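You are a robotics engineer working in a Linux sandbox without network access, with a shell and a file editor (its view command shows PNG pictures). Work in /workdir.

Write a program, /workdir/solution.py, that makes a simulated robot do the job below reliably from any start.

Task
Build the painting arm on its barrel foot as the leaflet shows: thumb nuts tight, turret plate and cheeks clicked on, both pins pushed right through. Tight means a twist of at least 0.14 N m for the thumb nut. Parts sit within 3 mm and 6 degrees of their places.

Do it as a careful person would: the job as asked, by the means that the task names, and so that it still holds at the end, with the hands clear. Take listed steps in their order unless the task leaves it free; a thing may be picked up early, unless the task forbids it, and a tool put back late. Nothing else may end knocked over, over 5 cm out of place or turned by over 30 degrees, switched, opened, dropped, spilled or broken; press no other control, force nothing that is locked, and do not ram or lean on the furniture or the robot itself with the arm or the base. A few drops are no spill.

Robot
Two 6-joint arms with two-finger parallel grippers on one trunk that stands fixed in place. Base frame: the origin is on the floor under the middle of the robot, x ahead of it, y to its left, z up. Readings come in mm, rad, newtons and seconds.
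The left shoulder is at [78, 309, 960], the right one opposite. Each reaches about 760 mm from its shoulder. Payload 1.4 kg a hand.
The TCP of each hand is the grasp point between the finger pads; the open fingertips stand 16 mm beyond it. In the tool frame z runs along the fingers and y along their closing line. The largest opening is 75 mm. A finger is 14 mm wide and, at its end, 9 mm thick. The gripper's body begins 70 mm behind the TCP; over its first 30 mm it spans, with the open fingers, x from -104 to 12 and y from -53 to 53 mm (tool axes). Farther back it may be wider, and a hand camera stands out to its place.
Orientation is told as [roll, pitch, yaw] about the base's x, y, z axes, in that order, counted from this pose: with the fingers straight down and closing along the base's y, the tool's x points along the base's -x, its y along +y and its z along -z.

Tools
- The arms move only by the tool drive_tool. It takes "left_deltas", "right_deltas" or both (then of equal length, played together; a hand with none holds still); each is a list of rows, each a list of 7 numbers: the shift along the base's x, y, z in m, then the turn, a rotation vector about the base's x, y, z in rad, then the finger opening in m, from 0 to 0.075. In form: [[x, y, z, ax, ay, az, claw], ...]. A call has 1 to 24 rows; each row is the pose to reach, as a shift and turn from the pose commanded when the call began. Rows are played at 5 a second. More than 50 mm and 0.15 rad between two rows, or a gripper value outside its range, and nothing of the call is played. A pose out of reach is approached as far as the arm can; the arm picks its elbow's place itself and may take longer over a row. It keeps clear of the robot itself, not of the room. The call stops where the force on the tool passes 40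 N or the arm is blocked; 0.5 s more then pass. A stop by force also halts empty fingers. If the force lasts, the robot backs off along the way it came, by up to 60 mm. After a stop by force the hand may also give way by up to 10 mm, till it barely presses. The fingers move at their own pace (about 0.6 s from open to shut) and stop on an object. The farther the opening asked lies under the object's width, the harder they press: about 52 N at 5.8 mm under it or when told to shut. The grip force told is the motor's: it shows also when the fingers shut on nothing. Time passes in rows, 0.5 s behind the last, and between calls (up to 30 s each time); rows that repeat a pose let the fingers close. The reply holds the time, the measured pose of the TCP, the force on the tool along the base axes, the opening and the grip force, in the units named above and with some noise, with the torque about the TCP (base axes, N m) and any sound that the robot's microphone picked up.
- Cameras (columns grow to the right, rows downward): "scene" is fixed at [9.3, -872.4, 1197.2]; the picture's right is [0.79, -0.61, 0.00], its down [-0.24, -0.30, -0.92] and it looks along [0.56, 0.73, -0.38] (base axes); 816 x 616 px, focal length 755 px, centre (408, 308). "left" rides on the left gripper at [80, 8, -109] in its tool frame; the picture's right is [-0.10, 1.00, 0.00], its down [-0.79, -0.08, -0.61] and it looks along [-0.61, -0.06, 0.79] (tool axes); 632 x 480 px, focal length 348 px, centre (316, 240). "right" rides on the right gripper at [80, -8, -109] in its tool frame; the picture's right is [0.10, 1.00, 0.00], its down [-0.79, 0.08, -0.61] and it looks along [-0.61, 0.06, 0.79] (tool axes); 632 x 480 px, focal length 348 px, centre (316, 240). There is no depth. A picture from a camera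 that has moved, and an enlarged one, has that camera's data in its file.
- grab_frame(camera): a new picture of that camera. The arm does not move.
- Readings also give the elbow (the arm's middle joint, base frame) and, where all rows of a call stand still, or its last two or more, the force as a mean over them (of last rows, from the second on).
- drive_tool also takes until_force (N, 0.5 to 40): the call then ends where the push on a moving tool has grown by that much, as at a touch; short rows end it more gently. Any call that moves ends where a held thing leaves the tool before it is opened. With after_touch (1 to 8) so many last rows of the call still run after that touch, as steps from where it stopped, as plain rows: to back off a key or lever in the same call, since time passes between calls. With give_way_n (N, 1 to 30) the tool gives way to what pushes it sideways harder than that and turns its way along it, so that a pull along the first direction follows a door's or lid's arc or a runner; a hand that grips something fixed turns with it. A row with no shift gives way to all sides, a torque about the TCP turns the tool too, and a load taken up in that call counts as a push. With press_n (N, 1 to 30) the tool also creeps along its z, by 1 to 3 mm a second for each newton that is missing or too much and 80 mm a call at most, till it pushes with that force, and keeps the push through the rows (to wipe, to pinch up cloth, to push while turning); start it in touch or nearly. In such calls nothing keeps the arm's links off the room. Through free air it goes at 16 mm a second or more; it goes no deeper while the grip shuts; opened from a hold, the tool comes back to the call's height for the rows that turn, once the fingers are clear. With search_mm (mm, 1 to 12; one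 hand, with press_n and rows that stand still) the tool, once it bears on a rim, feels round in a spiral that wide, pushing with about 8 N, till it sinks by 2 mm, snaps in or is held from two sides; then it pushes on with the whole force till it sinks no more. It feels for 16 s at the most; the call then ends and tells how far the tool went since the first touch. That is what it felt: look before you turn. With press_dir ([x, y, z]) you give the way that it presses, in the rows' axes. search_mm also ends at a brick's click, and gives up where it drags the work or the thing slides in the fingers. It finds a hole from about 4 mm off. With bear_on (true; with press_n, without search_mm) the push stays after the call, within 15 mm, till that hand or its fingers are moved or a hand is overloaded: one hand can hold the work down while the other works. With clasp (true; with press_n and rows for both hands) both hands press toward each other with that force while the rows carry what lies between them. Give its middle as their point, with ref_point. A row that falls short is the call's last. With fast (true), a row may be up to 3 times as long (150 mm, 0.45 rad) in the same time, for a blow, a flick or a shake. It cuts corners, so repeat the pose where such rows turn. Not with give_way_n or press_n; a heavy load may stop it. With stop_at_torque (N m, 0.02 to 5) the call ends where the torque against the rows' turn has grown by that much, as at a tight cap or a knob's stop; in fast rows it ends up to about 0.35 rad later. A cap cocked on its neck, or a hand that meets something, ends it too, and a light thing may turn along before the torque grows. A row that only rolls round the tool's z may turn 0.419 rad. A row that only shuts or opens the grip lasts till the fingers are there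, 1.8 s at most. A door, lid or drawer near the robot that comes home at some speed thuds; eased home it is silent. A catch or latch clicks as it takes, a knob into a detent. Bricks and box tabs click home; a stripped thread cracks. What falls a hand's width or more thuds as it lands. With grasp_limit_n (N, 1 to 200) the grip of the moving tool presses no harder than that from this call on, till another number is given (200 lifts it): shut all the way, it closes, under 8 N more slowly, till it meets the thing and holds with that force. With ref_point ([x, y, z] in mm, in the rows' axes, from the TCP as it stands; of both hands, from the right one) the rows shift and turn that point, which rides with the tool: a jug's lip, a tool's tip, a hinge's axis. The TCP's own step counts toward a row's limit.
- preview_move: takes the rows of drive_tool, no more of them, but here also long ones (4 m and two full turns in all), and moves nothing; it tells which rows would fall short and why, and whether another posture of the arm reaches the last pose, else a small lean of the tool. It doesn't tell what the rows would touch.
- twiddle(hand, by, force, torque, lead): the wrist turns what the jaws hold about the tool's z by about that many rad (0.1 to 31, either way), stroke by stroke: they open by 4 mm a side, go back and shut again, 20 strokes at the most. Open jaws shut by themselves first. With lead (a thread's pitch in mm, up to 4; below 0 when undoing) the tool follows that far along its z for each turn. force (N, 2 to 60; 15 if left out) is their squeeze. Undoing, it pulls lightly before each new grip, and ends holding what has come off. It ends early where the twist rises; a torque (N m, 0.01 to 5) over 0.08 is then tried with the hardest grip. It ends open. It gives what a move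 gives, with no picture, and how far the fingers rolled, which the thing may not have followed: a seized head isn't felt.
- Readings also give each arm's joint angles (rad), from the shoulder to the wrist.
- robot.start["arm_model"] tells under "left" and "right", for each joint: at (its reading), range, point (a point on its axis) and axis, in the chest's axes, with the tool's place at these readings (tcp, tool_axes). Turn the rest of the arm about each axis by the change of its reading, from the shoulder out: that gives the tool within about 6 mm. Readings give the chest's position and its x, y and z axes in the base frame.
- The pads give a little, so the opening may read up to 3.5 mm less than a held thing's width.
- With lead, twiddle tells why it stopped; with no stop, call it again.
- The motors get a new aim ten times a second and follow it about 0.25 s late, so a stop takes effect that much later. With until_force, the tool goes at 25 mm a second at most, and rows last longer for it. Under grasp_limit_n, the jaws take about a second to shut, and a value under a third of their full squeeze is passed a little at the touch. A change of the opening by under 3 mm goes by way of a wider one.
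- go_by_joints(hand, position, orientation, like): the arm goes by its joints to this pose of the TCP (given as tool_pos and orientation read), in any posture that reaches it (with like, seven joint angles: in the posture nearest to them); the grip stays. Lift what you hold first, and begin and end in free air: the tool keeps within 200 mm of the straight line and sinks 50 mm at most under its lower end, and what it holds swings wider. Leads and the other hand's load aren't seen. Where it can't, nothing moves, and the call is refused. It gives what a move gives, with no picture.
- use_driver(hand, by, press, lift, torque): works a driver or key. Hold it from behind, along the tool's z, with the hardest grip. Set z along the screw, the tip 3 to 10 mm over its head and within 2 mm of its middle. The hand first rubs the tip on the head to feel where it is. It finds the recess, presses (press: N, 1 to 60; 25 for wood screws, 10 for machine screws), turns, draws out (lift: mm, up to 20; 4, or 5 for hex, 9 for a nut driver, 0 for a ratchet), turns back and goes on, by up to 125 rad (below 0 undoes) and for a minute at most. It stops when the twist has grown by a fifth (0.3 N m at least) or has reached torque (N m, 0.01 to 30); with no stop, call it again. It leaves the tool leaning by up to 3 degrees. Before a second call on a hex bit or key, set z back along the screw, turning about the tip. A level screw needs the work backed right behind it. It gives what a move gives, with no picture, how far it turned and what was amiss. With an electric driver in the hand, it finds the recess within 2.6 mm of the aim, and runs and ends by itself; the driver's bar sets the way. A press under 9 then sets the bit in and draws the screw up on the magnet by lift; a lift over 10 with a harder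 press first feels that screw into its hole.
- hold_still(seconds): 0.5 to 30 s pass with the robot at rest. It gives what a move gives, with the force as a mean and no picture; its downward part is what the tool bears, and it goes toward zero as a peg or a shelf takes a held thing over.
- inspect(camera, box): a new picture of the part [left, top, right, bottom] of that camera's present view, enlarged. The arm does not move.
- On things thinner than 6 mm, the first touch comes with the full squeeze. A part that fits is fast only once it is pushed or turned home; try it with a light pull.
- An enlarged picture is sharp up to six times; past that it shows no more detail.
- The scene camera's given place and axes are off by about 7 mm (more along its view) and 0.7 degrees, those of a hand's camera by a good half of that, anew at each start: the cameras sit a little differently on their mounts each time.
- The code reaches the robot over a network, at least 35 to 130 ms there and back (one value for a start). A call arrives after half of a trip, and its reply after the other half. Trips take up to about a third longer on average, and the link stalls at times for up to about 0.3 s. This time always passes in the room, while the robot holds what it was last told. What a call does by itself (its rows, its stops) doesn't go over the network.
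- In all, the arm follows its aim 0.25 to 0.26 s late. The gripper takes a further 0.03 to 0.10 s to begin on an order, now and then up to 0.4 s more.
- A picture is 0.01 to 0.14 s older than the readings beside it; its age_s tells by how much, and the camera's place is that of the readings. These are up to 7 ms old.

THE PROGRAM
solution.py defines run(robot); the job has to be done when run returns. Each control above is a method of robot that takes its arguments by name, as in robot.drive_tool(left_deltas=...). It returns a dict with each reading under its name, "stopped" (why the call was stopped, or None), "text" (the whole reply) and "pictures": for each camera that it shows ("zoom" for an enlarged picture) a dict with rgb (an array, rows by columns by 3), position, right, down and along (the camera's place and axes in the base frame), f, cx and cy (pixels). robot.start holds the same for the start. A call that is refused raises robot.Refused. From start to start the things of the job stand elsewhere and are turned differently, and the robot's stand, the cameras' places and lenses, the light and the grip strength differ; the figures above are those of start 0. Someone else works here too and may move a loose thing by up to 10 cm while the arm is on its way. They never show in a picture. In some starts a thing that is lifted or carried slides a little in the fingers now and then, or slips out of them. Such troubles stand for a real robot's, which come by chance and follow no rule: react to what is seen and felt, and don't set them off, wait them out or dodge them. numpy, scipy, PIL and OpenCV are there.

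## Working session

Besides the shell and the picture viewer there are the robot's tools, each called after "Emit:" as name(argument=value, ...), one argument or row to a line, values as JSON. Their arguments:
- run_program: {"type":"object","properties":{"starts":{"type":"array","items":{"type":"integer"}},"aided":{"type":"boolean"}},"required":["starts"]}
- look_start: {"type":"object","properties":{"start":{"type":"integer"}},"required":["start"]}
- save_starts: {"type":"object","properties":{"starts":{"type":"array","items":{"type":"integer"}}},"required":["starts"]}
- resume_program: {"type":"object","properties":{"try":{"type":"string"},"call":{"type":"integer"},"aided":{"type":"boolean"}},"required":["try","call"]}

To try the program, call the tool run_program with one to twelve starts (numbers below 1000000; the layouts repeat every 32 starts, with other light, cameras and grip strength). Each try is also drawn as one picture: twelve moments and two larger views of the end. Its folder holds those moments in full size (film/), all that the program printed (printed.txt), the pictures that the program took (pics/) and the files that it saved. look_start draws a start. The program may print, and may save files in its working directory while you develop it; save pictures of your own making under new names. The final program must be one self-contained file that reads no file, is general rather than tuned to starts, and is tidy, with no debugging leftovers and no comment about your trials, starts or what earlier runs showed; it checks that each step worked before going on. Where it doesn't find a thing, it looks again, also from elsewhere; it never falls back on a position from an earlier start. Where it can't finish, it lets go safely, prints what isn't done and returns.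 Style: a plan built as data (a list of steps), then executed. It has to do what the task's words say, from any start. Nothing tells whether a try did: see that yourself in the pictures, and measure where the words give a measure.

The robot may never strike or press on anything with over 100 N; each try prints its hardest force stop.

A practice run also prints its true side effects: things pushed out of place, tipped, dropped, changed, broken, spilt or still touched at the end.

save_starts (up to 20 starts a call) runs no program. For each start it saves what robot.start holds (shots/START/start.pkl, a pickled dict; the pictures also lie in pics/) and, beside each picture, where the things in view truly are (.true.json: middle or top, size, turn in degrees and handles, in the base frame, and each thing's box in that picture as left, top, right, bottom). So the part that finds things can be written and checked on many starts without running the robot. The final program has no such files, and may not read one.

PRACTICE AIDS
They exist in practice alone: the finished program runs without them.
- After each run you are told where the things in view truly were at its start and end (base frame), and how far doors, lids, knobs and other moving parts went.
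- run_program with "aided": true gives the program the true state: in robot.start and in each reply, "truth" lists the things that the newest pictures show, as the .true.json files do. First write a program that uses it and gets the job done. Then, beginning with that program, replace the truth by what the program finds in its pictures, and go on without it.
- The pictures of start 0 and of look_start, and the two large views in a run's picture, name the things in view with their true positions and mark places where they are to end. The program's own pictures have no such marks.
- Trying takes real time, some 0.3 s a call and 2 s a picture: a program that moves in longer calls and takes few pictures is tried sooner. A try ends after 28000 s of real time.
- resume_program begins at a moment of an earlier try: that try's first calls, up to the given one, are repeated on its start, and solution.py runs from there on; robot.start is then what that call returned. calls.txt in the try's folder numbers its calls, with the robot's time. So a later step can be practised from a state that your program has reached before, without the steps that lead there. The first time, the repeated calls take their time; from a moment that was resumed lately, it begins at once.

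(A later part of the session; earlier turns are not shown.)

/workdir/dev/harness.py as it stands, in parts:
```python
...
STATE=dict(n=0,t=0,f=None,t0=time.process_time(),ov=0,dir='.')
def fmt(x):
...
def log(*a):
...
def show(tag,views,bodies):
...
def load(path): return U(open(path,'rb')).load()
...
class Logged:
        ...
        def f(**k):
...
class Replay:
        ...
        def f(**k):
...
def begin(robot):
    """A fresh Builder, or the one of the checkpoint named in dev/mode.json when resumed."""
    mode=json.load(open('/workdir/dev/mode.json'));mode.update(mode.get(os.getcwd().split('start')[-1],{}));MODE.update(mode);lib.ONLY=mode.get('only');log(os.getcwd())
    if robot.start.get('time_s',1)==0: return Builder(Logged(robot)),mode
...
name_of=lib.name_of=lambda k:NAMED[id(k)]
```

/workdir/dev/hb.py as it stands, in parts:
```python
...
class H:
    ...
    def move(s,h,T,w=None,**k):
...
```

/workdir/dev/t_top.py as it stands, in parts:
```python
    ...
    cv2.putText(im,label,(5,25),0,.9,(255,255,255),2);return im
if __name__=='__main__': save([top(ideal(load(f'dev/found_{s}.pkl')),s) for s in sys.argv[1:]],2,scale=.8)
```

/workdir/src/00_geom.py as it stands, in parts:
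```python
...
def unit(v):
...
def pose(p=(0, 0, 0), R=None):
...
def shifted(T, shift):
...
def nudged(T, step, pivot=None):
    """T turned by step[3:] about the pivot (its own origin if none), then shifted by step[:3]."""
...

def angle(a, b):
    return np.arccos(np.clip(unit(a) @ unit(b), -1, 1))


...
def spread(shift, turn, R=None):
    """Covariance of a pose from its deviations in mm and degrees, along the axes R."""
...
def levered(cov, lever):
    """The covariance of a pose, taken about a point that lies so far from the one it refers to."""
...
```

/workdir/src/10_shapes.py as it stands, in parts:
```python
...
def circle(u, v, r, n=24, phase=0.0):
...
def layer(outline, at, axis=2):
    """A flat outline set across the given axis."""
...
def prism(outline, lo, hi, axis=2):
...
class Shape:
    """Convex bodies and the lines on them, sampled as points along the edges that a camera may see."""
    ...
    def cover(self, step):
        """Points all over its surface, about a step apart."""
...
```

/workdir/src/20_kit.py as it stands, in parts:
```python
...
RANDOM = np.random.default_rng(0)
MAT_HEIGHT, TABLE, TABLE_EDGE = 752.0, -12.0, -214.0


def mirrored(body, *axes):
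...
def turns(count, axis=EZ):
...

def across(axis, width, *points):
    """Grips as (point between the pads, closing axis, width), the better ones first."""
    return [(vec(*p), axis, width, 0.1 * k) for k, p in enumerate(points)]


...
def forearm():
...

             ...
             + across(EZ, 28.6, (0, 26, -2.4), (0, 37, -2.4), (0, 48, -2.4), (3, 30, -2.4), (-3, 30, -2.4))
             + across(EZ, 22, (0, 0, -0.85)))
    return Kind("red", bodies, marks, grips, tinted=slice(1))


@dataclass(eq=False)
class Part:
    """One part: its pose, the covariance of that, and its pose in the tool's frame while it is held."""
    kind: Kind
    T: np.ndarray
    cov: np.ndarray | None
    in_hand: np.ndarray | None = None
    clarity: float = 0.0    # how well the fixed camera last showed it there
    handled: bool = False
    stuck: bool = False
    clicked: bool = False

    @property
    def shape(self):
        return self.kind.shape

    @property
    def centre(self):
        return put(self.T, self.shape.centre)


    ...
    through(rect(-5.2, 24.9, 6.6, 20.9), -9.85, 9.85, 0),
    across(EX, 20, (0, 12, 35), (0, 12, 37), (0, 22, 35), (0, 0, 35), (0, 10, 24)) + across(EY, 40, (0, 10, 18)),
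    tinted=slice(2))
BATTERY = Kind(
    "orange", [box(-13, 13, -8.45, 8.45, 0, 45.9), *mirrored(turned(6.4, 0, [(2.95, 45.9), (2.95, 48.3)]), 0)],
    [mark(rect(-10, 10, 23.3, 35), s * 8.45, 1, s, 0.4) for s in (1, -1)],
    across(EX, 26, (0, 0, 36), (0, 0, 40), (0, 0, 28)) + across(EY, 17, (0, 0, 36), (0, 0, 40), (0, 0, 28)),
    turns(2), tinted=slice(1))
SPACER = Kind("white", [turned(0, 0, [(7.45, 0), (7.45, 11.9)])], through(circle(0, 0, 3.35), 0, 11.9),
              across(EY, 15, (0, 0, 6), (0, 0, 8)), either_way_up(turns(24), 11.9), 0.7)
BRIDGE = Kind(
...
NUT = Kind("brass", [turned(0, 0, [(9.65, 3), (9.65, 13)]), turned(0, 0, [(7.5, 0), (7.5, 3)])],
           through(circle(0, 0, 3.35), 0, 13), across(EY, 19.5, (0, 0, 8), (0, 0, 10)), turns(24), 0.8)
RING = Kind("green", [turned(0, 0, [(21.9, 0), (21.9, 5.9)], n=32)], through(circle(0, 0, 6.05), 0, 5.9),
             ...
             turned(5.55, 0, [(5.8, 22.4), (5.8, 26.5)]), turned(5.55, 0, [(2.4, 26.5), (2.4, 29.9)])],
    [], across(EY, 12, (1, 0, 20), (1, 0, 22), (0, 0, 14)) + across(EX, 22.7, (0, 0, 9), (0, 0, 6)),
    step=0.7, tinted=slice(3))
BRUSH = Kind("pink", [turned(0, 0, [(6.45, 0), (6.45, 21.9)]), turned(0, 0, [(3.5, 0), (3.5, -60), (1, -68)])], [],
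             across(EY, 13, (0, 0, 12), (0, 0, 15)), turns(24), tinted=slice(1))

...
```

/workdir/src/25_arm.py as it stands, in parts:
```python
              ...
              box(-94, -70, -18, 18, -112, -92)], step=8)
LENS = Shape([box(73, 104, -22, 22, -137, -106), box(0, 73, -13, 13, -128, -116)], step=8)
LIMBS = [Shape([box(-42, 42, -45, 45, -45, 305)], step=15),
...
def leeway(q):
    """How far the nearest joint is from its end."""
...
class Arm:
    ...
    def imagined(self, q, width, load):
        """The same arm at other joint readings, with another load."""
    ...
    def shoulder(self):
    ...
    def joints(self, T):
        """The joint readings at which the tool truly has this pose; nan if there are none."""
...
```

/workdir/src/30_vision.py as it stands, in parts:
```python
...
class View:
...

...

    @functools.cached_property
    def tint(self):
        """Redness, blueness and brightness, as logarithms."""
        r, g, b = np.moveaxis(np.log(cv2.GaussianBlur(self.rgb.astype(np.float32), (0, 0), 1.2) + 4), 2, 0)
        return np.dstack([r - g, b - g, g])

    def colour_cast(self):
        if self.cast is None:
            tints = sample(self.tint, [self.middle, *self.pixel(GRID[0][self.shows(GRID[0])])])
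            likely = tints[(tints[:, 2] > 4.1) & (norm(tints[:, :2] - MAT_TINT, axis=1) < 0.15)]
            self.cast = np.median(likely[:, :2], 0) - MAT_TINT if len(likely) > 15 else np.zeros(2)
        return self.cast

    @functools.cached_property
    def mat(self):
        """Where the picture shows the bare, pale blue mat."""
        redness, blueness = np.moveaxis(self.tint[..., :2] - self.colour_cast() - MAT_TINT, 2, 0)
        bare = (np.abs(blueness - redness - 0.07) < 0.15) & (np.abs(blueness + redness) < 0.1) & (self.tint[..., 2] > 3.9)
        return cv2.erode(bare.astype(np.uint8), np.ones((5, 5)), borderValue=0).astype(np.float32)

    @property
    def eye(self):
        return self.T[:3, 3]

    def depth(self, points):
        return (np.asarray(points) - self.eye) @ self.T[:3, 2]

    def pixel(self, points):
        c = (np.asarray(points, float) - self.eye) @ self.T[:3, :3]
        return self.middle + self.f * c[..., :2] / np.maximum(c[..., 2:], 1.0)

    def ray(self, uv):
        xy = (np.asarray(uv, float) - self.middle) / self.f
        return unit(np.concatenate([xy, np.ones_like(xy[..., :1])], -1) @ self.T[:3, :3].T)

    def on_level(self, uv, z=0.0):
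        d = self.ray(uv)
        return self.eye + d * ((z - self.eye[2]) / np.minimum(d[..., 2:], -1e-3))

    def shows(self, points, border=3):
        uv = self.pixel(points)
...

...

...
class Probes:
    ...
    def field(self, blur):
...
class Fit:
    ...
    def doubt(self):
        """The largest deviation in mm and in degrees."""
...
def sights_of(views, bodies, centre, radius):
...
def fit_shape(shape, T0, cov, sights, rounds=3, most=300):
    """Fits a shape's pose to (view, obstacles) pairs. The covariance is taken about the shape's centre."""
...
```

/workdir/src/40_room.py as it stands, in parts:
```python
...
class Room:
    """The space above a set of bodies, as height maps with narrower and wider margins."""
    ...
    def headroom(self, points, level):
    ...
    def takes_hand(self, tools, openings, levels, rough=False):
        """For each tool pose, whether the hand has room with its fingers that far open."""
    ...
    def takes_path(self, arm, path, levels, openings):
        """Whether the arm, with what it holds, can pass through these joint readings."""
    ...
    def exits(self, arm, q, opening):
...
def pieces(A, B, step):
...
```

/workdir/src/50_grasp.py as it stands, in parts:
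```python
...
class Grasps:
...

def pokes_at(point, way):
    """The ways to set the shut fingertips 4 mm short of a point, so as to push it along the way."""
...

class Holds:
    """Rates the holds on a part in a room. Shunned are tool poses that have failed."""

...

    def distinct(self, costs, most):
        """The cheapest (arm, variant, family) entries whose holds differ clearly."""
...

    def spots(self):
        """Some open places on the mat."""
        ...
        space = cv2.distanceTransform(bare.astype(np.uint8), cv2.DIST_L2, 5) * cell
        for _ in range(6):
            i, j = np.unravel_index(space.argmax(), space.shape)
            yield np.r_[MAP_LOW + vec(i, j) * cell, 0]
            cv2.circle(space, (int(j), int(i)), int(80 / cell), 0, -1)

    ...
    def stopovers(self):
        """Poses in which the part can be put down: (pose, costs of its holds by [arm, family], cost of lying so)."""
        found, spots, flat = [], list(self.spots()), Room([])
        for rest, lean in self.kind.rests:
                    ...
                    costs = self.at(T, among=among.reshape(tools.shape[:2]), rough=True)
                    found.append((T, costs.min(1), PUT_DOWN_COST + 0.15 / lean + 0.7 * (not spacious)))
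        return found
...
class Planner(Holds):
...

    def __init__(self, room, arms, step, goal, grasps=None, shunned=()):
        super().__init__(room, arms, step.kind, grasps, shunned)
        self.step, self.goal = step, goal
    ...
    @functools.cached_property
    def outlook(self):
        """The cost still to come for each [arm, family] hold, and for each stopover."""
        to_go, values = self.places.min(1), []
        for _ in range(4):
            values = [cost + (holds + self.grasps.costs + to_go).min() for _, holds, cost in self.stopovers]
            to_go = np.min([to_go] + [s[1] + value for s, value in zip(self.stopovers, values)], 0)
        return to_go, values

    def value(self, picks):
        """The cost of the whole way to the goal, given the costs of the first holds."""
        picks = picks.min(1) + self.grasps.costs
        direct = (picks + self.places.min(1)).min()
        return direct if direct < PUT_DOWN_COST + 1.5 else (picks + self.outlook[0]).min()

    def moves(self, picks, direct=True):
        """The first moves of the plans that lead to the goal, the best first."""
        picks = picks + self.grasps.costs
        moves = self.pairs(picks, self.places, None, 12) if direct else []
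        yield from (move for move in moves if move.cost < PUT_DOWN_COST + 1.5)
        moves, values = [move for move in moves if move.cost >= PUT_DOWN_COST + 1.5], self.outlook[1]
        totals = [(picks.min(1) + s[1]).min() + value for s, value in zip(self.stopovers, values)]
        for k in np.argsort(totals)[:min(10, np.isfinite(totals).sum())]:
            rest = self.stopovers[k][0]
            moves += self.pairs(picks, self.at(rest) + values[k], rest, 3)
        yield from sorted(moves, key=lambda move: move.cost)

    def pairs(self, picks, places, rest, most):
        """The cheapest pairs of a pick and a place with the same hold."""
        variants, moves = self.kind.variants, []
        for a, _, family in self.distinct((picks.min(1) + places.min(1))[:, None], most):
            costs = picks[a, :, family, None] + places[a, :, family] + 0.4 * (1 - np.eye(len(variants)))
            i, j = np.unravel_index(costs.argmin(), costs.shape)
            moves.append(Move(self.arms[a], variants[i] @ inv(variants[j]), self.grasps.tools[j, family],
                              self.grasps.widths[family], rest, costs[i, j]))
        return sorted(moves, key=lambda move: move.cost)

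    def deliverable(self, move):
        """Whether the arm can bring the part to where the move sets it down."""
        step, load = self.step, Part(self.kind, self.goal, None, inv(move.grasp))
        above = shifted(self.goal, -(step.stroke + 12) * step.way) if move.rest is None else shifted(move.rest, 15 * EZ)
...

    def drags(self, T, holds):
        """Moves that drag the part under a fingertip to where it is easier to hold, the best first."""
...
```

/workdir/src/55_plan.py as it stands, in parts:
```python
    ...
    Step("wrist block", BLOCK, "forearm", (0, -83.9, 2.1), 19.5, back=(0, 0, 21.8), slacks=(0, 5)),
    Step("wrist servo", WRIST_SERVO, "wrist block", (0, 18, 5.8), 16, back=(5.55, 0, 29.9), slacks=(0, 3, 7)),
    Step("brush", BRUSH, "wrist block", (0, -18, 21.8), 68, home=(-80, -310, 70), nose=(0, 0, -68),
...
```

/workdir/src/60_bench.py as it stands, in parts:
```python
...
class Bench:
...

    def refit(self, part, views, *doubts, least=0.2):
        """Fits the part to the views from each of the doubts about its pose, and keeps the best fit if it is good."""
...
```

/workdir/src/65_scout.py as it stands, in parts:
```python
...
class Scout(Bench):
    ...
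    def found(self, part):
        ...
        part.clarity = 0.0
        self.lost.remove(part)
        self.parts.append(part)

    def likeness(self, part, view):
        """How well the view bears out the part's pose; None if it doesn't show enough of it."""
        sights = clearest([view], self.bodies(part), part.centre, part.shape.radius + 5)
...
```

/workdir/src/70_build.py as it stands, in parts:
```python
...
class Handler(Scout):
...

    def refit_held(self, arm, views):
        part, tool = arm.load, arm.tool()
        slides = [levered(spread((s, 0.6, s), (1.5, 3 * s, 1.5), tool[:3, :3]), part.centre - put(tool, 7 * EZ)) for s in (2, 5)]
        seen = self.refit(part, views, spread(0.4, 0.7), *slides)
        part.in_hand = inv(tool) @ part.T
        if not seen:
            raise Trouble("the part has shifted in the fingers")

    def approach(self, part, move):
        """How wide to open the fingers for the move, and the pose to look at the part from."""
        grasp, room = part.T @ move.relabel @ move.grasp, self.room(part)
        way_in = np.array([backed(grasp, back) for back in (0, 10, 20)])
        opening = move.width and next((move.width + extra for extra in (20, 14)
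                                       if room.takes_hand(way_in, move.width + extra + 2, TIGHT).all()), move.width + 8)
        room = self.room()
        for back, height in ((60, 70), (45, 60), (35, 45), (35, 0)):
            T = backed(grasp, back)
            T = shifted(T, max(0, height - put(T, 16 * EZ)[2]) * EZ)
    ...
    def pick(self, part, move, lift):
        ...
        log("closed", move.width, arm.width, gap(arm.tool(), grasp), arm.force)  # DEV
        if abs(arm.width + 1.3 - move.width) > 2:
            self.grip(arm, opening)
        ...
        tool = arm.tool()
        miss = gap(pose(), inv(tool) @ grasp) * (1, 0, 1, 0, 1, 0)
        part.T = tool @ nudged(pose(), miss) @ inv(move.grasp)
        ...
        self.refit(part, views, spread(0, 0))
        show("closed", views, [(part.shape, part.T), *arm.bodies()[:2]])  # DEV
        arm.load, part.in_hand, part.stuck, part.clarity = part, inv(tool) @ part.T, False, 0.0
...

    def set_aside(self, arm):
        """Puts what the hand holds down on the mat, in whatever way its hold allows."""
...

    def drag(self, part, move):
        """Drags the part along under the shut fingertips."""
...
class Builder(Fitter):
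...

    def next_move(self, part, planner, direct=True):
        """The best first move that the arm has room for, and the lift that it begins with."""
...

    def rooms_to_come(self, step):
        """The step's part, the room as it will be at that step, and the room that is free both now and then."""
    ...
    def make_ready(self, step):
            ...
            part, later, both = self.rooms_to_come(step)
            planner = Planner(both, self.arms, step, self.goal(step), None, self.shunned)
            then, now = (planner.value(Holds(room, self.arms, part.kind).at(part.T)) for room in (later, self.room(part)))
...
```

```bash
cd /workdir; python - <<'E'
import re
def sub(f,a,b,n=1):
    s=open(f).read();assert s.count(a)>=1,(f,a);assert n!=1 or s.count(a)==1,(f,a,s.count(a));open(f,'w').write(s.replace(a,b))
open('dev/ed.py','w').write('''def sub(f,a,b,n=1):
    import glob;f=glob.glob('/workdir/src/'+f+'*')[0]
    s=open(f).read();assert s.count(a)==n,(f,a,s.count(a));open(f,'w').write(s.replace(a,b))
def between(f,a,z,b):
    """Replaces from the start of a up to the start of z (None: the end)."""
    import glob;f=glob.glob('/workdir/src/'+f+'*')[0]
    s=open(f).read();assert s.count(a)==1,(f,a,s.count(a));i=s.index(a);j=len(s) if z is None else s.index(z,i+1);open(f,'w').write(s[:i]+b+s[j:])
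''')
E
cat > /tmp/e.py <<'E'
import sys;sys.path.insert(0,'/workdir/dev')
from ed import *
sub('25','LENS = Shape([box(73, 104, -22, 22, -137, -106), box(0, 73, -13, 13, -128, -116)], step=8)',
 'LENS = Shape([prism(circle(85.7, -120.4, 15.3, 4, 82 * DEG), -20, 20, 1), box(0, 80, -14, 14, -127, -115)], step=8)')
sub('20','''def across(axis, width, *points):
    """Grips as (point between the pads, closing axis, width), the better ones first."""
    return [(vec(*p), axis, width, 0.1 * k) for k, p in enumerate(points)]
''','''def across(axis, width, *points, cost=0.0):
    """Grips as (point between the pads, closing axis, width, cost), the better ones first."""
    return [(vec(*p), axis, width, cost + 0.1 * k) for k, p in enumerate(points)]


def at_a_pinch(axis, width, *points):
    """Grips that only serve to get a part out of an awkward place."""
    return across(axis, width, *points, cost=MAKESHIFT)
''')
sub('20','MAT_HEIGHT, TABLE, TABLE_EDGE = 752.0, -12.0, -214.0\n','MAT_HEIGHT, TABLE, TABLE_EDGE = 752.0, -12.0, -214.0\nMAKESHIFT = 1.0\n')
sub('20','''             + across(EZ, 22, (0, 0, -0.85)))
''','''             + across(EZ, 22, (0, 0, -0.85)) + at_a_pinch(EZ, 26, (0, -28, -2.9), (2, -28, -2.9), (-2, -28, -2.9))
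             + at_a_pinch(EZ, 24, (0, -42, -2.6), (2, -42, -2.6), (-2, -42, -2.6)) + at_a_pinch(EX, 8, (0, -60, -3))
             + at_a_pinch(EY, 12, (0, -83.9, 14), (0, -83.9, 18), (3, -83.9, 14), (-3, -83.9, 14)))
''')
sub('20','''(0, 10, 24)) + across(EY, 40, (0, 10, 18)),
''','''(0, 10, 24)) + across(EY, 40, (0, 10, 18))
    + at_a_pinch(EY, 53.8, (0, 10, 30)) + at_a_pinch(EY, 40, (0, 10, 39), (0, 10, 10)) + at_a_pinch(EX, 20, (0, 10, 10))
    + at_a_pinch(EZ, 39.1, (0, 21, 19.5), (4, 21, 19.5), (-4, 21, 19.5)),
''')
sub('20','''across(EY, 17, (0, 0, 36), (0, 0, 40), (0, 0, 28)),
''','''across(EY, 17, (0, 0, 36), (0, 0, 40), (0, 0, 28))
    + at_a_pinch(EX, 26, (0, 2, 22), (0, 2, 12)) + at_a_pinch(EY, 17, (4, 0, 22), (4, 0, 12))
    + at_a_pinch(EZ, 48.3, (0, 0, 24.15), (3, 0, 24.15), (0, 3, 24.15)),
''')
sub('20','''across(EY, 15, (0, 0, 6), (0, 0, 8)), either''','''across(EY, 15, (0, 0, 6), (0, 0, 8)) + at_a_pinch(EZ, 12, (0, 0, 6)),
              either''')
sub('20','''across(EY, 19.5, (0, 0, 8), (0, 0, 10)), turns(24), 0.8)''','''across(EY, 19.5, (0, 0, 8), (0, 0, 10)) + at_a_pinch(EZ, 13, (0, 0, 6.5)),
           turns(24), 0.8)''')
sub('20','''across(EX, 22.7, (0, 0, 9), (0, 0, 6)),
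''','''across(EX, 22.7, (0, 0, 9), (0, 0, 6))
    + at_a_pinch(EX, 31.6, (0, 0, 17), (0, 2, 17), (0, -2, 17)) + at_a_pinch(EY, 12, (0, 0, 6), (6, 0, 11), (-6, 0, 11))
    + at_a_pinch(EZ, 29.9, (5, 0, 15)) + at_a_pinch(EZ, 22.4, (-10, 0, 11.2), (-10, 2, 11.2), (-10, -2, 11.2)),
''')
sub('55','''"wrist block", (0, 18, 5.8), 16, back=(5.55, 0, 29.9), slacks=(0, 3, 7))''','''"wrist block", (0, 18, 9.9), 12, back=(5.55, 0, 29.9), slacks=(0, 3, 6))''')

between('50','@functools.cache\ndef grasps_of','def pokes_at','''@functools.cache
def grasps_of(kind, fine=False):
    """The proper grasps of a part; if fine, in small steps and with the makeshift ones."""
    found, points = [], kind.shape.cover(2.5)
    for (point, axis, width, cost), side, turn, (depth, extra) in itertools.product(
            [grip for grip in kind.grips if fine or grip[3] < MAKESHIFT], (1, -1),
            np.arange(0, 360, 3 if fine else 10) * DEG, ((7, 0), (11, 0.15), (13.5, 0.5))):
        z = rot(axis * turn) @ (EX if axis[2] else EZ)
        T = pose(point - depth * z, np.column_stack([np.cross(side * axis, z), side * axis, z]))
        x, y, z = put(inv(T), points).T
        under_finger = (x < 8.5) & np.any([(z < end + 1.5) & (x > back - 1.5) for end, back, _ in FINGER_STEPS], 0)
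        if not ((under_finger & (np.abs(y) > width / 2 + 0.8)) | (z < np.where(x < 16, -58, -95))).any():
            found.append((T, width, cost + extra))
    tools, widths, costs = (np.array(column) for column in zip(*found))
    return Grasps(np.array(kind.variants)[:, None] @ tools, widths, costs)


def rough_grasps(kind, T):
    """Grasps of the part at T that may be askew, for the fingers to square it as they close.

    Returns them in the mat's frame, with the gaps they need as their widths, and (square grasp, width) for each.
    """
    fine, own, found = grasps_of(kind, True), Room([(kind.shape, T)]), []
    square = (T @ fine.tools).reshape(-1, 4, 4)
    widths, costs = (np.tile(column, len(fine.tools)) for column in (fine.widths, fine.costs))
    alike = np.round(square[:, :3] * (6, 6, 25, 0.7)).reshape(len(square), -1)
    index = np.unique(alike + 0.0, axis=0, return_index=True)[1]
    index = index[square[index, 2, 2] < -0.2]
    square, widths, costs = square[index], widths[index], costs[index]
    line, pads = square[:, :3, 1], square[:, :3, 3] + 9 * square[:, :3, 2]
    levelling = np.arcsin(line[:, 2:].clip(-1, 1)) * unit(np.cross(EZ, line))
    for yaw, share in itertools.product(vec(0, 12, -12, 24, -24) * DEG, (0, 0.5, 1)):
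        R = rz(yaw) @ Rotation.from_rotvec(share * levelling).as_matrix()
        tools = square.copy()
        tools[:, :3, :3], tools[:, :3, 3] = R @ square[:, :3, :3], pads - 9 * (R @ square[:, :3, 2:3])[..., 0]
        skew = np.hypot(yaw, share * norm(levelling, axis=1))
        gaps = np.minimum(widths + 36 * np.sin(skew), WIDEST - 8)
        ok = (skew < 29 * DEG) & ((share == 0) | (norm(levelling, axis=1) > 8 * DEG))
        askew = ok & (skew > 0)
        ok[askew] = own.takes_hand(shifted(tools[askew], -TABLE / 24 * EZ), gaps[askew] + 6, (0, 0, 0))
        found.append((tools[ok], gaps[ok], (costs + 5 * skew)[ok], square[ok], widths[ok]))
    tools, gaps, costs, square, widths = (np.concatenate(column) for column in zip(*found))
    return Grasps(tools[None], gaps, costs), list(zip(inv(T) @ square, widths))


''')
between('50','@dataclass\nclass Move','class Holds','''@dataclass
class Move:
    """A hold on a part, and what it is for: to fit it, to put it down at 'rest', to tow it or to drag it to 'rest'.

    The part is first taken to be turned by 'relabel', which leaves it looking the same. The hand goes to 'grasp'
    with its fingers over 'gap' apart; as they close to 'width', the part settles into the hold 'square'.
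    """
    purpose: str
    arm: Arm
    cost: float
    grasp: np.ndarray
    gap: float
    square: np.ndarray | None = None
    width: float = 0.0
    relabel: np.ndarray = field(default_factory=pose)
    rest: np.ndarray | None = None


''')
sub('50','''            moves.append(Move(self.arms[a], variants[i] @ inv(variants[j]), self.grasps.tools[j, family],
                              self.grasps.widths[family], rest, costs[i, j]))
''','''            hold = self.grasps.tools[j, family], self.grasps.widths[family]
            moves.append(Move("fit" if rest is None else "put down", self.arms[a], costs[i, j], *hold, *hold,
                              variants[i] @ inv(variants[j]), rest))
''')
E
python /tmp/e.py
```

```text
(no output)
```

```bash
cd /workdir; cat > /tmp/e.py <<'E'
import sys;sys.path.insert(0,'/workdir/dev')
from ed import *
sub('50','shifted(tools[askew], -TABLE / 24 * EZ)','tools[askew]')
between('50','    def drags(self, T, holds):',None,'''
class Fetcher(Holds):
    """Finds how to get a part out of a place where no proper grasp fits."""

    def __init__(self, room, arms, kind, T, shunned=()):
        grasps, self.squares = rough_grasps(kind, T)
        super().__init__(room, arms, kind, grasps, shunned)
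        self.T, self.points = T, put(T, kind.shape.cover(5))
        self.others = Room([body for body in room.bodies if body[0] is not MAT and body[0] is not LEAFLET])

    def bumps(self, points, room, level, lift):
        """Whether the part would come nearer to anything at these points than it is now, and than the margin."""
        now, then = (room.headroom(p + lift * EZ, level).min() for p in (self.points, points))
        return then < min(now, 0) - 1

    def tows(self, way, far):
        """Moves that lift the part out with a rough grasp, the best first."""
        costs = self.at(pose(), way, far) + self.grasps.costs
        for a, _, k in self.distinct(costs, 20):
            tool, (square, width) = self.grasps.tools[0, k], self.squares[k]
            if not self.bumps(put(tool @ inv(square), self.kind.shape.cover(5)), self.others, 1, 20):
                yield Move("tow", self.arms[a], costs[a, 0, k], inv(self.T) @ tool, self.grasps.widths[k], square, width)

    def slides(self):
        """The shifts that the part has room for and that make it easier to get, with their cost."""
        def distance(points):
            return min(norm((points.mean(0) - arm.shoulder())[:2]) for arm in self.arms)

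        for way in layer(circle(0, 0, 1, 16), 0):
            for far in range(10, 330, 10):
                moved = self.points + far * way
                if self.bumps(moved, self.room, 0, 2) or self.bumps(moved, self.others, 2, 8) or moved[:, 0].min() < TABLE_EDGE + 15:
                    break
                if far in (20, 50, 80, 120, 160, 210, 260, 320):
                    costs = self.at(pose(far * way), rough=True) + self.grasps.costs
                    if np.isfinite(costs).any():
                        yield costs.min() - 0.6 * np.log(np.isfinite(costs).sum()) + far / 100, min(far, 160) * way
                    elif 500 < distance(moved) < distance(self.points) - 12:
                        yield distance(moved) / 20, min(far, 160) * way

    def drags(self):
        """Moves that drag the part along under a fingertip, the best first."""
        moves, with_part = [], Room(self.room.bodies + [(self.kind.shape, self.T)])
        slides = sorted(self.slides(), key=lambda slide: slide[0])[:12]
        for point, extra in flat_tops(self.kind, self.T):
            pokes = pokes_at(point, -EZ)
            starts = Holds(with_part, self.arms, self.kind, pokes, self.shunned).at(pose())
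            tips = Holds(self.room, self.arms, self.kind, pokes)
            for ease, shift in slides:
                costs = starts
                for share in np.linspace(1, 0, int(norm(shift) / 25) + 2)[:-1]:
                    costs = np.maximum(costs, tips.at(pose(share * shift - 4 * EZ), among=np.isfinite(costs)))
                moves += [Move("drag", self.arms[a], ease + extra + costs[a, 0, k], inv(self.T) @ pokes.tools[0, k], 0,
                               rest=shifted(self.T, shift)) for a, _, k in tips.distinct(costs, 2)]
        return sorted(moves, key=lambda move: move.cost)


''')
E
python /tmp/e.py; grep -n "^class Fetcher" -B5 src/50_grasp.py
```

```text
228-        step, load = self.step, Part(self.kind, self.goal, None, inv(move.grasp))
229-        above = shifted(self.goal, -(step.stroke + 12) * step.way) if move.rest is None else shifted(move.rest, 15 * EZ)
230-        return self.room.passable(move.arm, above @ move.grasp, move.width, load)
231-
232-
233:class Fetcher(Holds):
```

```bash
cd /workdir; cat > /tmp/e.py <<'E'
import sys;sys.path.insert(0,'/workdir/dev')
from ed import *
between('60','    def refit(self','\n\n# ---','') if 0 else None
between('60','    def refit(self',None,'''    def refit(self, part, views, *doubts, others=(), least=0.2):
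        """Fits the part to the views, from its pose and the other poses with each doubt, and keeps a good fit."""
        sights = sights_of(views, self.bodies(part), part.centre, part.shape.radius * (2 if len(others) else 1) + 8)
        fits = [fit_shape(part.shape, T, part.cov + doubt, sights) for T in (part.T, *others) for doubt in doubts]
        fit = max(fits, key=lambda f: f.score - 0.02 * min(fits.index(f), 2))
        log("refit", name_of(part.kind), [(f.score, gap(part.T, f.T)) for f in fits], fit.support, fit.doubt())  # DEV
        if fit.score < least:
            return False
        part.T, part.cov = fit.T, 2 * fit.cov
        return True


''')
sub('00','''def angle(a, b):''','''def halfway(A, B):
    return nudged(A, gap(A, B) / 2)


def angle(a, b):''')
sub('20','''    in_hand: np.ndarray | None = None
''','''    in_hand: np.ndarray | None = None
    settling: np.ndarray | None = None    # the pose in the hand that it may yet turn to, if it is held askew
''')
between('70','    def refit_held(self','    def approach','''    def refit_held(self, arm, views):
        """Measures the held part, which may have slid or swung between the pads."""
        part, tool = arm.load, arm.tool()
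        pads = put(tool, 7 * EZ)
        slides = [levered(spread((s, 0.6, s), (1.5, 3 * s, 1.5), tool[:3, :3]), part.centre - pads) for s in (2, 5)]
        if part.settling is None:
            seen = self.refit(part, views, spread(0.4, 0.7), *slides, least=0.27)
        else:
            others = [tool @ part.settling, halfway(part.T, tool @ part.settling)]
            seen = self.refit(part, views, spread(0.4, 0.7), slides[0] + spread(1, 4), others=others, least=0.27)
        swung = [nudged(part.T, np.r_[0, 0, 0, a * DEG * tool[:3, 1]], pads) for a in range(-105, 106, 15) if a]
        seen = seen or self.refit(part, views, slides[0] + spread(1, 2), others=swung)
        part.in_hand = inv(tool) @ part.T
        if not seen:
            raise Trouble("the part has shifted in the fingers")

''')
sub('70','''        opening = move.width and next((move.width + extra for extra in (20, 14)
                                       if room.takes_hand(way_in, move.width + extra + 2, TIGHT).all()), move.width + 8)
''','''        opening = move.gap and next((move.gap + extra for extra in (20, 14)
                                     if room.takes_hand(way_in, move.gap + extra + 2, TIGHT).all()), move.gap + 8)
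''')
sub('70','if abs(arm.width + 1.3 - move.width) > 2:','if not move.width - 3.3 < arm.width < move.gap + (0.7 if move.gap == move.width else 6):')
between('70','        miss = gap(pose(), inv(tool) @ grasp)','        show("closed"','''        held = nudged(pose(), gap(pose(), inv(tool) @ grasp) * (1, 0, 1, 0, 1, 0))
        part.T, part.cov = tool @ held @ inv(move.square), spread((0.6, 0.6, 0.6), (1, 1.5, 1), tool[:3, :3])
        if move.purpose == "tow":
            part.settling, askew = inv(tool) @ part.T, tool @ held @ inv(move.grasp)
            self.refit(part, views, spread(0, 0), spread(2, 4), others=[halfway(part.T, askew), askew])
        else:
            part.settling = None
            self.refit(part, views, spread(0, 0))
''')
between('70','    def next_move(self','    def rooms_to_come','''    def options(self, part, planner, direct, way, far):
        """The moves to go on with, the better sorts first."""
        room = self.room(part)
        picks = Holds(room, self.arms, part.kind, None, self.shunned).at(part.T, way, far)
        if np.isfinite(picks).any():
            yield from filter(planner.deliverable, planner.moves(picks, direct))
        fetcher = Fetcher(room, self.arms, part.kind, part.T, self.shunned)
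        yield from fetcher.tows(way, far)
        yield from fetcher.drags()

    def advance(self, part, planner, direct=True):
        """Makes the next move with the part; returns the arm if that now holds it for its place."""
        room, (way, far) = self.room(), self.way_out(part, planner.step)
        for move in self.options(part, planner, direct, way, far):
            if room.passable(move.arm, *self.approach(part, move)):
                break
        else:
            raise Trouble("there is no way to take hold of the part")
        log("plan", move.purpose, move.arm.hand, move.cost, move.width, move.gap, move.rest, part.T @ move.relabel @ move.grasp)  # DEV
        if move.purpose == "drag":
            return self.drag(part, move)
        self.pick(part, move, -far * way)
        if move.purpose == "tow":
            return self.set_aside(move.arm)
        return move.arm if move.purpose == "fit" else self.put_down(move.arm, move.rest)

''')
between('70','    def set_aside(self','    def drag(self','''    def resting_place(self, arm):
        """Where on the mat the held part can be put down, in whatever way its hold allows; None if nowhere."""
        part, room = arm.load, self.room(arm.load)
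        held = Grasps(np.array(part.kind.variants)[:, None] @ inv(part.in_hand), vec(arm.width), vec(0))
        holds = Holds(room, [arm], part.kind, held)
        rests = [T @ part.kind.variants[costs.argmin()]
                 for T, _, _ in sorted(holds.stopovers, key=lambda s: s[1].min() + s[2])[:20]
                 for costs in [holds.at(T)] if np.isfinite(costs.min())]
        lowest = np.r_[put(part.T, part.shape.hull), put(arm.tool(), FINGER_TIP.hull)][:, 2].min()
        rests += [shifted(part.T, spot - (*part.centre[:2], lowest - 3)) for spot in holds.spots()]
        return next((rest for rest in rests
                     if room.passable(arm, shifted(rest, 15 * EZ) @ inv(part.in_hand), arm.width, part)), None)

    def set_aside(self, arm):
        with contextlib.suppress(Trouble):
            self.refit_held(arm, self.watch(arm, arm.load.centre, 2 * arm.load.shape.radius + 25))
        rest = self.resting_place(arm)
        if rest is None:
            raise Trouble("there is no place to put the part down")
        self.put_down(arm, rest)

''')
sub('65','''        self.lost.remove(part)
        self.parts.append(part)
''','''        self.lost.remove(part)
        self.parts.append(part)
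        foot = max(self.furniture[-1][1][0, 3], put(part.T, part.shape.hull)[:, 0].max() + 8)
        self.furniture[-1] = LEAFLET, pose(foot * EX)
''')
E
python /tmp/e.py; cat > dev/t_plan.py <<'E'
"""Plans the whole job offline with ideal moves."""
from harness import *
STATE['dir']='view'
class Ideal(Builder):
    def pick(s,part,move,lift):
        part.T=part.T@move.relabel;s.held=part;a=part.T@move.grasp;s.o+=' | %s %s c%.1f w%.0f t%.0f'%(move.purpose,move.arm.hand[0],move.cost,move.width,angle(a[:3,2],-EZ)/DEG);s.cost=max(s.cost,move.cost)
        if move.purpose=='tow':
            s.o+=' sk%.0f'%(norm(gap(move.grasp,move.square)[3:])/DEG);arm=move.arm;arm.q=arm.joints(a);arm.load=part;arm.width=move.width;part.in_hand=inv(move.square);part.T=a@part.in_hand
    def set_aside(s,arm):
        rest=s.resting_place(arm);arm.load=None;arm.q=PARKED;arm.width=75
        if rest is None: raise Trouble('no rest')
        if not any(angle(rest[2,:3],(r@V)[2,:3])<.02 for r,_ in s.held.kind.rests for V in s.held.kind.variants): s.o+=' ODD'
        s.put_down(arm,rest)
    def put_down(s,arm,rest): s.held.T=rest;s.o+=' @%d,%d'%tuple(rest[:2,3])
    def drag(s,part,move):
        a=part.T@move.grasp;s.o+=' | DRAG %s c%.1f t%.0f %s'%(move.arm.hand[0],move.cost,angle(a[:3,2],-EZ)/DEG,fmt(gap(part.T,move.rest)[:2]));part.T=move.rest
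def ideal(old):
    b=Ideal(None);b.arms=old.arms;b.furniture=[old.furniture[0],(CLOTH,pose()),(LEAFLET,pose(190*EX))];b.parts=[Part(BARREL,pose(),None)];b.fitted={'barrel':b.parts[0]}
    b.lost=[Part(p.kind,p.T,p.cov) for p in old.parts[1:]]
    for p in list(b.lost): b.found(p)
    for arm in b.arms: arm.q=PARKED;arm.load=None
    return b
def plan(b,only=None):
    out=[];ok=True
    for phase in('ready','fit'):
        for st in PLAN:
            if phase=='ready' and st.home: continue
            t0=time.time();b.o='';b.cost=0;part=b.part_for(st) if phase=='fit' else b.rooms_to_come(st)[0];T0=part.T
            try:
                if only and st.home: pass
                elif phase=='ready': b.make_ready(st)
                else:
                    for hop in range(6):
                        if b.advance(part,Planner(b.room(part),b.arms,st,b.goal(st))): break
                    else: raise Trouble('hops')
            except Trouble as e:
                b.o+=' NONE(%s) %s'%(e,fmt(T0));ok&=phase=='ready'
            if phase=='fit':
                if st.finish=='screw' and not only:
                    sw=Holds(b.room(part),b.arms,NUT).sweeps(b.goal(st));b.o+=' sweep %.0f'%(sw[0][2]/DEG) if sw else ' NONE sweep'
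                part.T=b.goal(st);b.fitted[st.name]=part
            if b.o and (os.environ.get('ALL') or 'NONE' in b.o or not st.home and ('@' in b.o or 'DRAG' in b.o or b.cost>3.5)): out.append('  %s %-13s %.0fs'%(phase[0],st.name,time.time()-t0)+b.o)
    return ok,out
if __name__=='__main__':
    for s in map(int,sys.argv[1:]):
        b=ideal(load(f'dev/found_{s}.pkl'));ok,out=plan(b,os.environ.get('LOOSE'));print('start',s,-b.furniture[0][1][:2,3].round(),ok);print('\n'.join(out),flush=True)
E
(LOOSE=1 python dev/t_plan.py 0 1 2 3 5 > /tmp/p1.txt 2>&1 &  LOOSE=1 python dev/t_plan.py 6 11 12 13 9 15 > /tmp/p2.txt 2>&1; wait); cat /tmp/p1.txt /tmp/p2.txt | cut -c1-260
```

```text
start 0 [ 550. -105.] True
  r wrist block   31s | DRAG r c2.8 t50 [-0.0 -160.0] | tow r c2.2 w32 t45 sk12 @-127,24
  f battery       9s | put down l c5.6 w26 t20 @-136,153 | fit r c1.4 w17 t20
  f base servo    10s | put down l c5.2 w20 t0 @-144,158 | fit r c1.7 w20 t10
  f forearm       5s | put down r c6.8 w22 t23 @-113,186 | fit l c2.3 w29 t13
  f wrist servo   7s | put down r c5.4 w12 t0 @-4,-283 | fit r c1.8 w12 t30
start 1 [456.  48.] True
  r forearm       10s | tow r c2.0 w29 t42 sk12 @-14,-141
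start 2 [463. -54.] False
  f forearm       26s | put down r c5.9 w20 t22 @-134,-31 | put down r c4.8 w20 t0 @-134,-31 | put down r c4.8 w20 t0 @-134,-31 | put down r c4.8 w20 t0 @-134,-31 | put down r c4.8 w20 t0 @-134,-31 | put down r c4.8 w20 t0 @-134,-31 NONE(hops) [147.0 -8.8 11.7
  f wrist block   12s | put down r c5.9 w32 t30 @-13,-203 | fit r c1.4 w32 t10
  f wrist servo   6s | put down r c5.1 w12 t0 @-125,-16 | fit r c1.5 w12 t20
start 3 [559.  44.] True
  r battery       18s | DRAG l c4.6 t50 [0.0 120.0] | tow l c3.6 w26 t42 sk12 @-146,-245
  r wrist block   23s | DRAG r c1.9 t50 [0.0 -20.0] | tow r c2.9 w56 t55 sk12 @-122,-74
  f battery       5s | put down r c7.0 w26 t0 @-1,-279 | fit r c3.8 w26 t20
  f forearm       4s | put down r c8.9 w29 t52 @-136,-266 | fit r c2.1 w8 t0
  f wrist servo   7s | put down r c6.2 w12 t0 @-125,-16 | fit l c2.5 w12 t50
start 5 [ 456. -104.] True
  r wrist block   18s | put down r c11.4 w56 t36 @-116,-22
  f forearm       5s | put down r c7.1 w29 t40 @-1,-283 | fit r c1.8 w8 t60
  f wrist block   13s | put down r c6.6 w56 t40 @-121,170 | fit r c1.2 w32 t10
  f wrist servo   5s | put down r c5.3 w12 t10 @-125,-16 | fit r c1.4 w12 t20
start 6 [564.  -4.] True
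  r near spacer   15s | DRAG l c-0.7 t50 [-113.1 113.1]
  r forearm       20s | DRAG r c34.2 t50 [-0.0 -80.0] NONE(there is no way to take hold of the part) [147.2 -164.3 0.4|119.4 18.4 -121.4]
  f forearm       11s | DRAG r c7.9 t40 [-0.0 -160.0] | tow r c5.6 w24 t51 sk24 @-16,-186 | put down r c6.7 w8 t20 @-130,-256 | fit r c1.9 w8 t20
  f wrist servo   8s | put down r c5.6 w12 t1 @-125,-16 | fit r c2.1 w12 t40
start 11 [ 413. -102.] True
  r base servo    13s | tow r c1.4 w54 t12 sk0 @-14,-197
  f wrist block   10s | put down r c5.4 w32 t30 @-13,-203 | fit r c1.1 w32 t10
  f wrist servo   8s | put down r c7.0 w12 t30 @-4,-283 | fit r c1.4 w12 t20
start 12 [560. -53.] False
  r base servo    8s | tow l c1.8 w54 t45 sk0 @-136,191
  r wrist servo   25s | tow r c1.2 w23 t5 sk0 @-115,73 | tow l c0.7 w23 t0 sk0 @-122,275 | tow l c0.6 w23 t0 sk0 @-122,275 | tow l c0.6 w23 t0 sk0 @-122,275
  f wrist block   10s | put down r c5.2 w32 t0 @-125,-16 | fit r c1.7 w56 t30
  f wrist servo   39s | tow l c0.6 w23 t0 sk0 @-97,242 | tow l c0.6 w23 t0 sk0 @-97,242 | tow l c0.6 w23 t0 sk0 @-97,242 | tow l c0.6 w23 t0 sk0 @-97,242 | tow l c0.6 w23 t0 sk0 @-97,242 | tow l c0.6 w23 t0 sk0 @-97,242 NONE(hops) [-122.5 275.0 6.0|69.3 -69.3 
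start 13 [453.  -4.] True
  r wrist block   9s | put down r c6.2 w32 t30 @-30,-126
  r wrist servo   8s | tow r c1.9 w32 t52 sk0 @-124,263
  f forearm       5s | put down r c5.6 w20 t21 @-127,164 | fit l c1.4 w8 t30
start 9 [406.  -6.] True
  f wrist servo   6s | put down r c5.0 w12 t0 @-4,-283 | fit r c1.5 w12 t20
start 15 [460.  44.] True
  r wrist block   8s | put down l c6.4 w56 t26 @-124,187
  f wrist servo   7s | put down l c5.3 w12 t1 @-110,249 | fit l c1.7 w12 t30
```

```bash
cd /workdir; cat > /tmp/a.py <<'E'
import sys;sys.path.insert(0,'/workdir/dev')
from t_plan import *
b=ideal(load('dev/found_2.pkl'));b.o='';b.cost=0
for st in PLAN:
    part=b.part_for(st)
    if st.name=='forearm': break
    part.T=b.goal(st);b.fitted[st.name]=part
pl=Planner(b.room(part),b.arms,st,b.goal(st));b.advance(part,pl);print(b.o,fmt(part.T))
picks=Holds(b.room(part),b.arms,part.kind).at(part.T)
for m in itertools.islice(pl.moves(picks),8):
    print(m.purpose,m.arm.hand,'%.1f'%m.cost,m.width,fmt(m.grasp),pl.deliverable(m),b.room().passable(m.arm,*b.approach(part,m)))
m=next(pl.moves(picks));arm=m.arm;room=pl.room
T=shifted(b.goal(st),43*EZ)@m.grasp;q=arm.joints(T);a=arm.imagined(PARKED,m.width,Part(part.kind,None,None,inv(m.grasp)))
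print(q,leeway(q),[e[0] for e in room.exits(a,q,m.width)],[e[0] for e in room.exits(a,PARKED,m.width)])
print('parked load',put(arm.tool(PARKED)@inv(m.grasp),part.shape.hull).min(0),room.takes_path(a,np.array([PARKED]),WIDE,[m.width]))
E
python /tmp/a.py
```

```text
 | put down r c5.9 w20 t22 @-134,-31 [-134.5 -31.6 16.7|0.0 0.0 150.0]
put down right 4.8 20.0 [0.0 26.0 10.0|127.3 127.3 -0.0] True True
put down right 4.9 20.0 [0.0 26.0 10.0|127.3 127.3 -0.0] True True
put down left 4.9 8.0 [0.0 -26.0 9.0|127.3 -127.3 0.0] True True
put down left 4.9 8.0 [0.0 -26.0 9.0|127.3 -127.3 0.0] True True
put down right 4.9 20.0 [0.0 26.0 10.0|127.3 127.3 -0.0] True True
put down right 4.9 20.0 [0.0 26.0 10.0|127.3 127.3 -0.0] True True
put down left 4.9 20.0 [0.0 26.0 10.0|127.3 -127.3 0.0] True True
put down left 4.9 8.0 [0.0 -26.0 9.0|127.3 -127.3 0.0] True True
[0.57  nan  nan  nan 1.59 2.12] -1.0 [0] [0, 30]
parked load [-140.68 -430.02  383.66] True
```

```bash
cd /workdir; cat > /tmp/e.py <<'E'
import sys;sys.path.insert(0,'/workdir/dev')
from ed import *
between('50','    def distinct(self','    def spots(self','''    def alike(self, grasp):
        """Which [variant, family] grasps differ little from this one."""
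        return np.abs((self.grasps.tools - grasp)[..., :3, :] * (50, 50, 50, 1)).max((2, 3)) < 11

    def distinct(self, costs, most):
        """The cheapest (arm, variant, family) entries whose holds differ clearly."""
        costs = costs.copy()
        for _ in range(most):
            a, variant, family = np.unravel_index(costs.argmin(), costs.shape)
            if np.isfinite(costs.min()):
                costs[a, self.alike(self.grasps.tools[variant, family])[:costs.shape[1]]] = np.inf
                yield a, variant, family

''')
sub('50','''        """Poses in which the part can be put down: (pose, costs of its holds by [arm, family], cost of lying so)."""
''','''        """Poses in which the part can be put down, their holds rated roughly."""
''')
sub('50','found.append((T, costs.min(1), PUT_DOWN_COST + 0.15 / lean + 0.7 * (not spacious)))','found.append(Stopover(T, costs.min(1), PUT_DOWN_COST + 0.15 / lean + 0.7 * (not spacious)))')
sub('50','''class Holds:
''','''@dataclass
class Stopover:
    """A pose to put a part down in, the costs of its holds by [arm, family], and the cost of lying so."""
    T: np.ndarray
    holds: np.ndarray
    cost: float
    exact: np.ndarray | None = None


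class Holds:
''')
between('50','    @functools.cached_property\n    def outlook','    def pairs(self','''    def outlook(self):
        """The cost still to come for each [arm, family] hold, and for each stopover."""
        to_go, values = self.places.min(1), []
        for _ in range(4):
            values = [stop.cost + (stop.holds + self.grasps.costs + to_go).min() for stop in self.stopovers]
            to_go = np.min([to_go] + [stop.holds + value for stop, value in zip(self.stopovers, values)], 0)
        return to_go, values

    def value(self, picks):
        """The cost of the whole way to the goal, given the costs of the first holds."""
        picks = picks.min(1) + self.grasps.costs
        direct = (picks + self.places.min(1)).min()
        return direct if direct < PUT_DOWN_COST + 1.5 else (picks + self.outlook()[0]).min()

    def ways_on(self, picks):
        """The best stopovers to go to with these picks, rated exactly, and the cost from each on."""
        while True:
            values = self.outlook()[1]
            totals = [(picks.min(1) + stop.holds).min() + value for stop, value in zip(self.stopovers, values)]
            best = [(self.stopovers[k], values[k]) for k in np.argsort(totals)[:min(6, np.isfinite(totals).sum())]]
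            unsure = [stop for stop, _ in best if stop.exact is None]
            if not unsure:
                return best
            for stop in unsure:
                stop.exact = self.at(stop.T)
                stop.holds = stop.exact.min(1)

    def moves(self, T, picks, direct=True):
        """The first moves of the plans that lead from T to the goal, the best first."""
        picks = picks + self.grasps.costs
        moves = self.pairs(picks, self.places, None, 12) if direct else []
        yield from (move for move in moves if move.cost < PUT_DOWN_COST + 1.5 and self.deliverable(move))
        moves = [move for move in moves if move.cost >= PUT_DOWN_COST + 1.5]
        self.stopovers = [stop for stop in self.stopovers if pieces(T, stop.T, 25) > 1]
        for stop, value in self.ways_on(picks):
            moves += self.pairs(picks, stop.exact + value, stop.T, 3)
        yield from filter(self.deliverable, sorted(moves, key=lambda move: move.cost))

''')
sub('50','''        return self.room.passable(move.arm, above @ move.grasp, move.width, load)
''','''        passable = self.room.passable(move.arm, above @ move.grasp, move.width, load)
        if move.rest is None and not passable:
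            self.places[self.arms.index(move.arm), self.alike(move.grasp)] = np.inf
        return passable
''')
sub('70','yield from filter(planner.deliverable, planner.moves(picks, direct))','yield from planner.moves(part.T, picks, direct)')
sub('70','''        rests = [T @ part.kind.variants[costs.argmin()]
                 for T, _, _ in sorted(holds.stopovers, key=lambda s: s[1].min() + s[2])[:20]
                 for costs in [holds.at(T)] if np.isfinite(costs.min())]
''','''        rests = [stop.T @ part.kind.variants[costs.argmin()]
                 for stop in sorted(holds.stopovers, key=lambda stop: stop.holds.min() + stop.cost)[:20]
                 for costs in [holds.at(stop.T)] if np.isfinite(costs.min())]
''')
sub('70','''        for _ in range(6):
            arm = self.advance(part, Planner(self.room(part), self.arms, step, self.goal(step), None, self.shunned))
            if arm:
''','''        planner = Planner(self.room(part), self.arms, step, self.goal(step), self.shunned)
        for _ in range(7):
            if arm := self.advance(part, planner):
''')
sub('70','Planner(both, self.arms, step, self.goal(step), None, self.shunned)','Planner(both, self.arms, step, self.goal(step), self.shunned)')
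sub('50','''step, goal, grasps=None, shunned=()):
        super().__init__(room, arms, step.kind, grasps, shunned)''','''step, goal, shunned=()):
        super().__init__(room, arms, step.kind, None, shunned)''')
sub('20','''    + at_a_pinch(EX, 31.6, (0, 0, 17), (0, 2, 17), (0, -2, 17)) + at''','''    + across(EX, 31.6, (0, 0, 17), (0, 2, 17), (0, -2, 17), cost=0.5) + at''')
E
python /tmp/e.py; sed -i 's/                    for hop in range(6):/                    pl=Planner(b.room(part),b.arms,st,b.goal(st))\n                    for hop in range(7):/; s/if b.advance(part,Planner(b.room(part),b.arms,st,b.goal(st))): break/if b.advance(part,pl): break/' dev/t_plan.py
cat > dev/t_rest.py <<'E'
"""Each kind in each way of lying on the open mat: is there a plan?"""
from t_plan import *
rng=np.random.default_rng(1)
for s in map(int,sys.argv[1:]):
    b=ideal(load(f'dev/found_{s}.pkl'));print('start',s,-b.furniture[0][1][:2,3].round())
    for st in PLAN:
        part=b.part_for(st)
        if 'near' not in st.name and st.name in os.environ.get('K',st.name):
          for rest,lean in st.kind.rests:
            pl=Planner(b.room(part),b.arms,st,b.goal(st));b.o='';b.cost=0;t0=time.time()
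            spot=list(pl.spots())[rng.integers(3)];part.T=pose(spot,rz(rng.uniform(0,6.3)))@shifted(rest,-put(rest,part.shape.centre)*(1,1,0))
            try:
                for hop in range(7):
                    if b.advance(part,pl): break
                else: raise Trouble('hops')
            except Trouble as e: b.o+=' NONE(%s)'%e
            o=b.o.replace('put down','pd')
            print('%-13s up%s lean%.0f %.0fs'%(st.name,fmt(rest[2,:3]),lean/DEG,time.time()-t0),o[:110]+(' ..NONE' if 'NONE' in o[110:] else ''),flush=True)
        part.T=b.goal(st);b.fitted[st.name]=part
E
(LOOSE=1 python dev/t_plan.py 2 12 > /tmp/p1.txt 2>&1 &  python dev/t_rest.py 6 > /tmp/p2.txt 2>&1; wait); cat /tmp/p1.txt /tmp/p2.txt | cut -c1-200
```

```text
start 2 [463. -54.] True
  f forearm       6s | put down r c6.0 w20 t22 @-125,-34 | fit r c1.4 w8 t10
  f wrist block   11s | put down r c5.9 w32 t30 @-13,-203 | fit r c1.4 w32 t10
  f wrist servo   1s | fit r c3.8 w32 t30
start 12 [560. -53.] True
  r base servo    12s | tow l c1.8 w54 t45 sk0 @-136,191
  f wrist block   10s | put down r c5.2 w32 t0 @-125,-16 | fit r c1.7 w56 t30
  f wrist servo   7s | put down r c8.8 w32 t9 @-119,100 | fit l c4.1 w32 t10
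start 6 [564.  -4.]
battery       up[1.0 0.0 0.0] lean33 7s  | pd l c7.3 w17 t50 @-136,96 | fit r c2.0 w17 t30
battery       up[0.0 1.0 0.0] lean57 5s  | pd l c7.2 w26 t0 @-125,209 | fit r c4.1 w26 t50
battery       up[0.0 0.0 1.0] lean20 1s  | fit r c2.1 w17 t30
battery       up[0.0 0.0 -1.0] lean7 9s  | pd l c14.3 w17 t60 @-136,120 | pd r c8.4 w17 t50 @-130,-254 | fit r c2.1 w17 t30
base servo    up[1.0 0.0 0.0] lean61 21s  | tow r c0.9 w40 t18 sk0 @-157,-34 | tow l c0.4 w40 t6 sk0 @-104,161 | tow l c0.2 w40 t0 sk0 @-104,161 | tow  ..NONE
base servo    up[0.0 1.0 0.2] lean22 1s  | fit l c2.9 w20 t46
base servo    up[-0.0 0.9 -0.4] lean6 8s  | pd r c6.4 w20 t45 @-103,-14 | fit l c2.1 w20 t16
base servo    up[0.0 0.0 1.0] lean25 8s  | pd r c6.2 w20 t0 @-118,-33 | fit l c2.4 w20 t50
base servo    up[-0.0 -0.6 -0.8] lean11 10s  | pd l c11.2 w20 t7 @-132,-19 | pd r c7.1 w20 t13 @-157,-270 | fit r c2.3 w20 t6
base servo    up[0.0 -1.0 0.2] lean22 1s  | fit r c3.8 w20 t46
base servo    up[-1.0 0.0 0.0] lean61 19s  | tow r c1.3 w54 t6 sk0 @-147,-51 | tow l c0.4 w40 t6 sk0 @-94,178 | tow l c0.2 w40 t0 sk0 @-94,178 | tow l c ..NONE
far spacer    up[1.0 0.1 0.0] lean7 34s  | tow l c1.2 w15 t10 sk0 @-130,187 | tow l c1.1 w15 t7 sk0 @-130,187 | tow l c1.1 w15 t7 sk0 @-130,187 | tow  ..NONE
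far spacer    up[0.0 0.0 1.0] lean51 1s  | fit r c3.0 w15 t40
Traceback (most recent call last):
  File "/workdir/dev/t_rest.py", line 14, in <module>
    if b.advance(part,pl): break
       ~~~~~~~~~^^^^^^^^^
  File "/workdir/src/70_build.py", line 389, in advance
    for move in self.options(part, planner, direct, way, far):
                ~~~~~~~~~~~~^^^^^^^^^^^^^^^^^^^^^^^^^^^^^^^^^
  File "/workdir/src/70_build.py", line 383, in options
    yield from fetcher.tows(way, far)
  File "/workdir/src/50_grasp.py", line 277, in tows
    for a, _, k in self.distinct(costs, 20):
                   ~~~~~~~~~~~~~^^^^^^^^^^^
  File "/workdir/src/50_grasp.py", line 149, in distinct
    a, variant, family = np.unravel_index(costs.argmin(), costs.shape)
                                          ~~~~~~~~~~~~^^
ValueError: attempt to get argmin of an empty sequence
```

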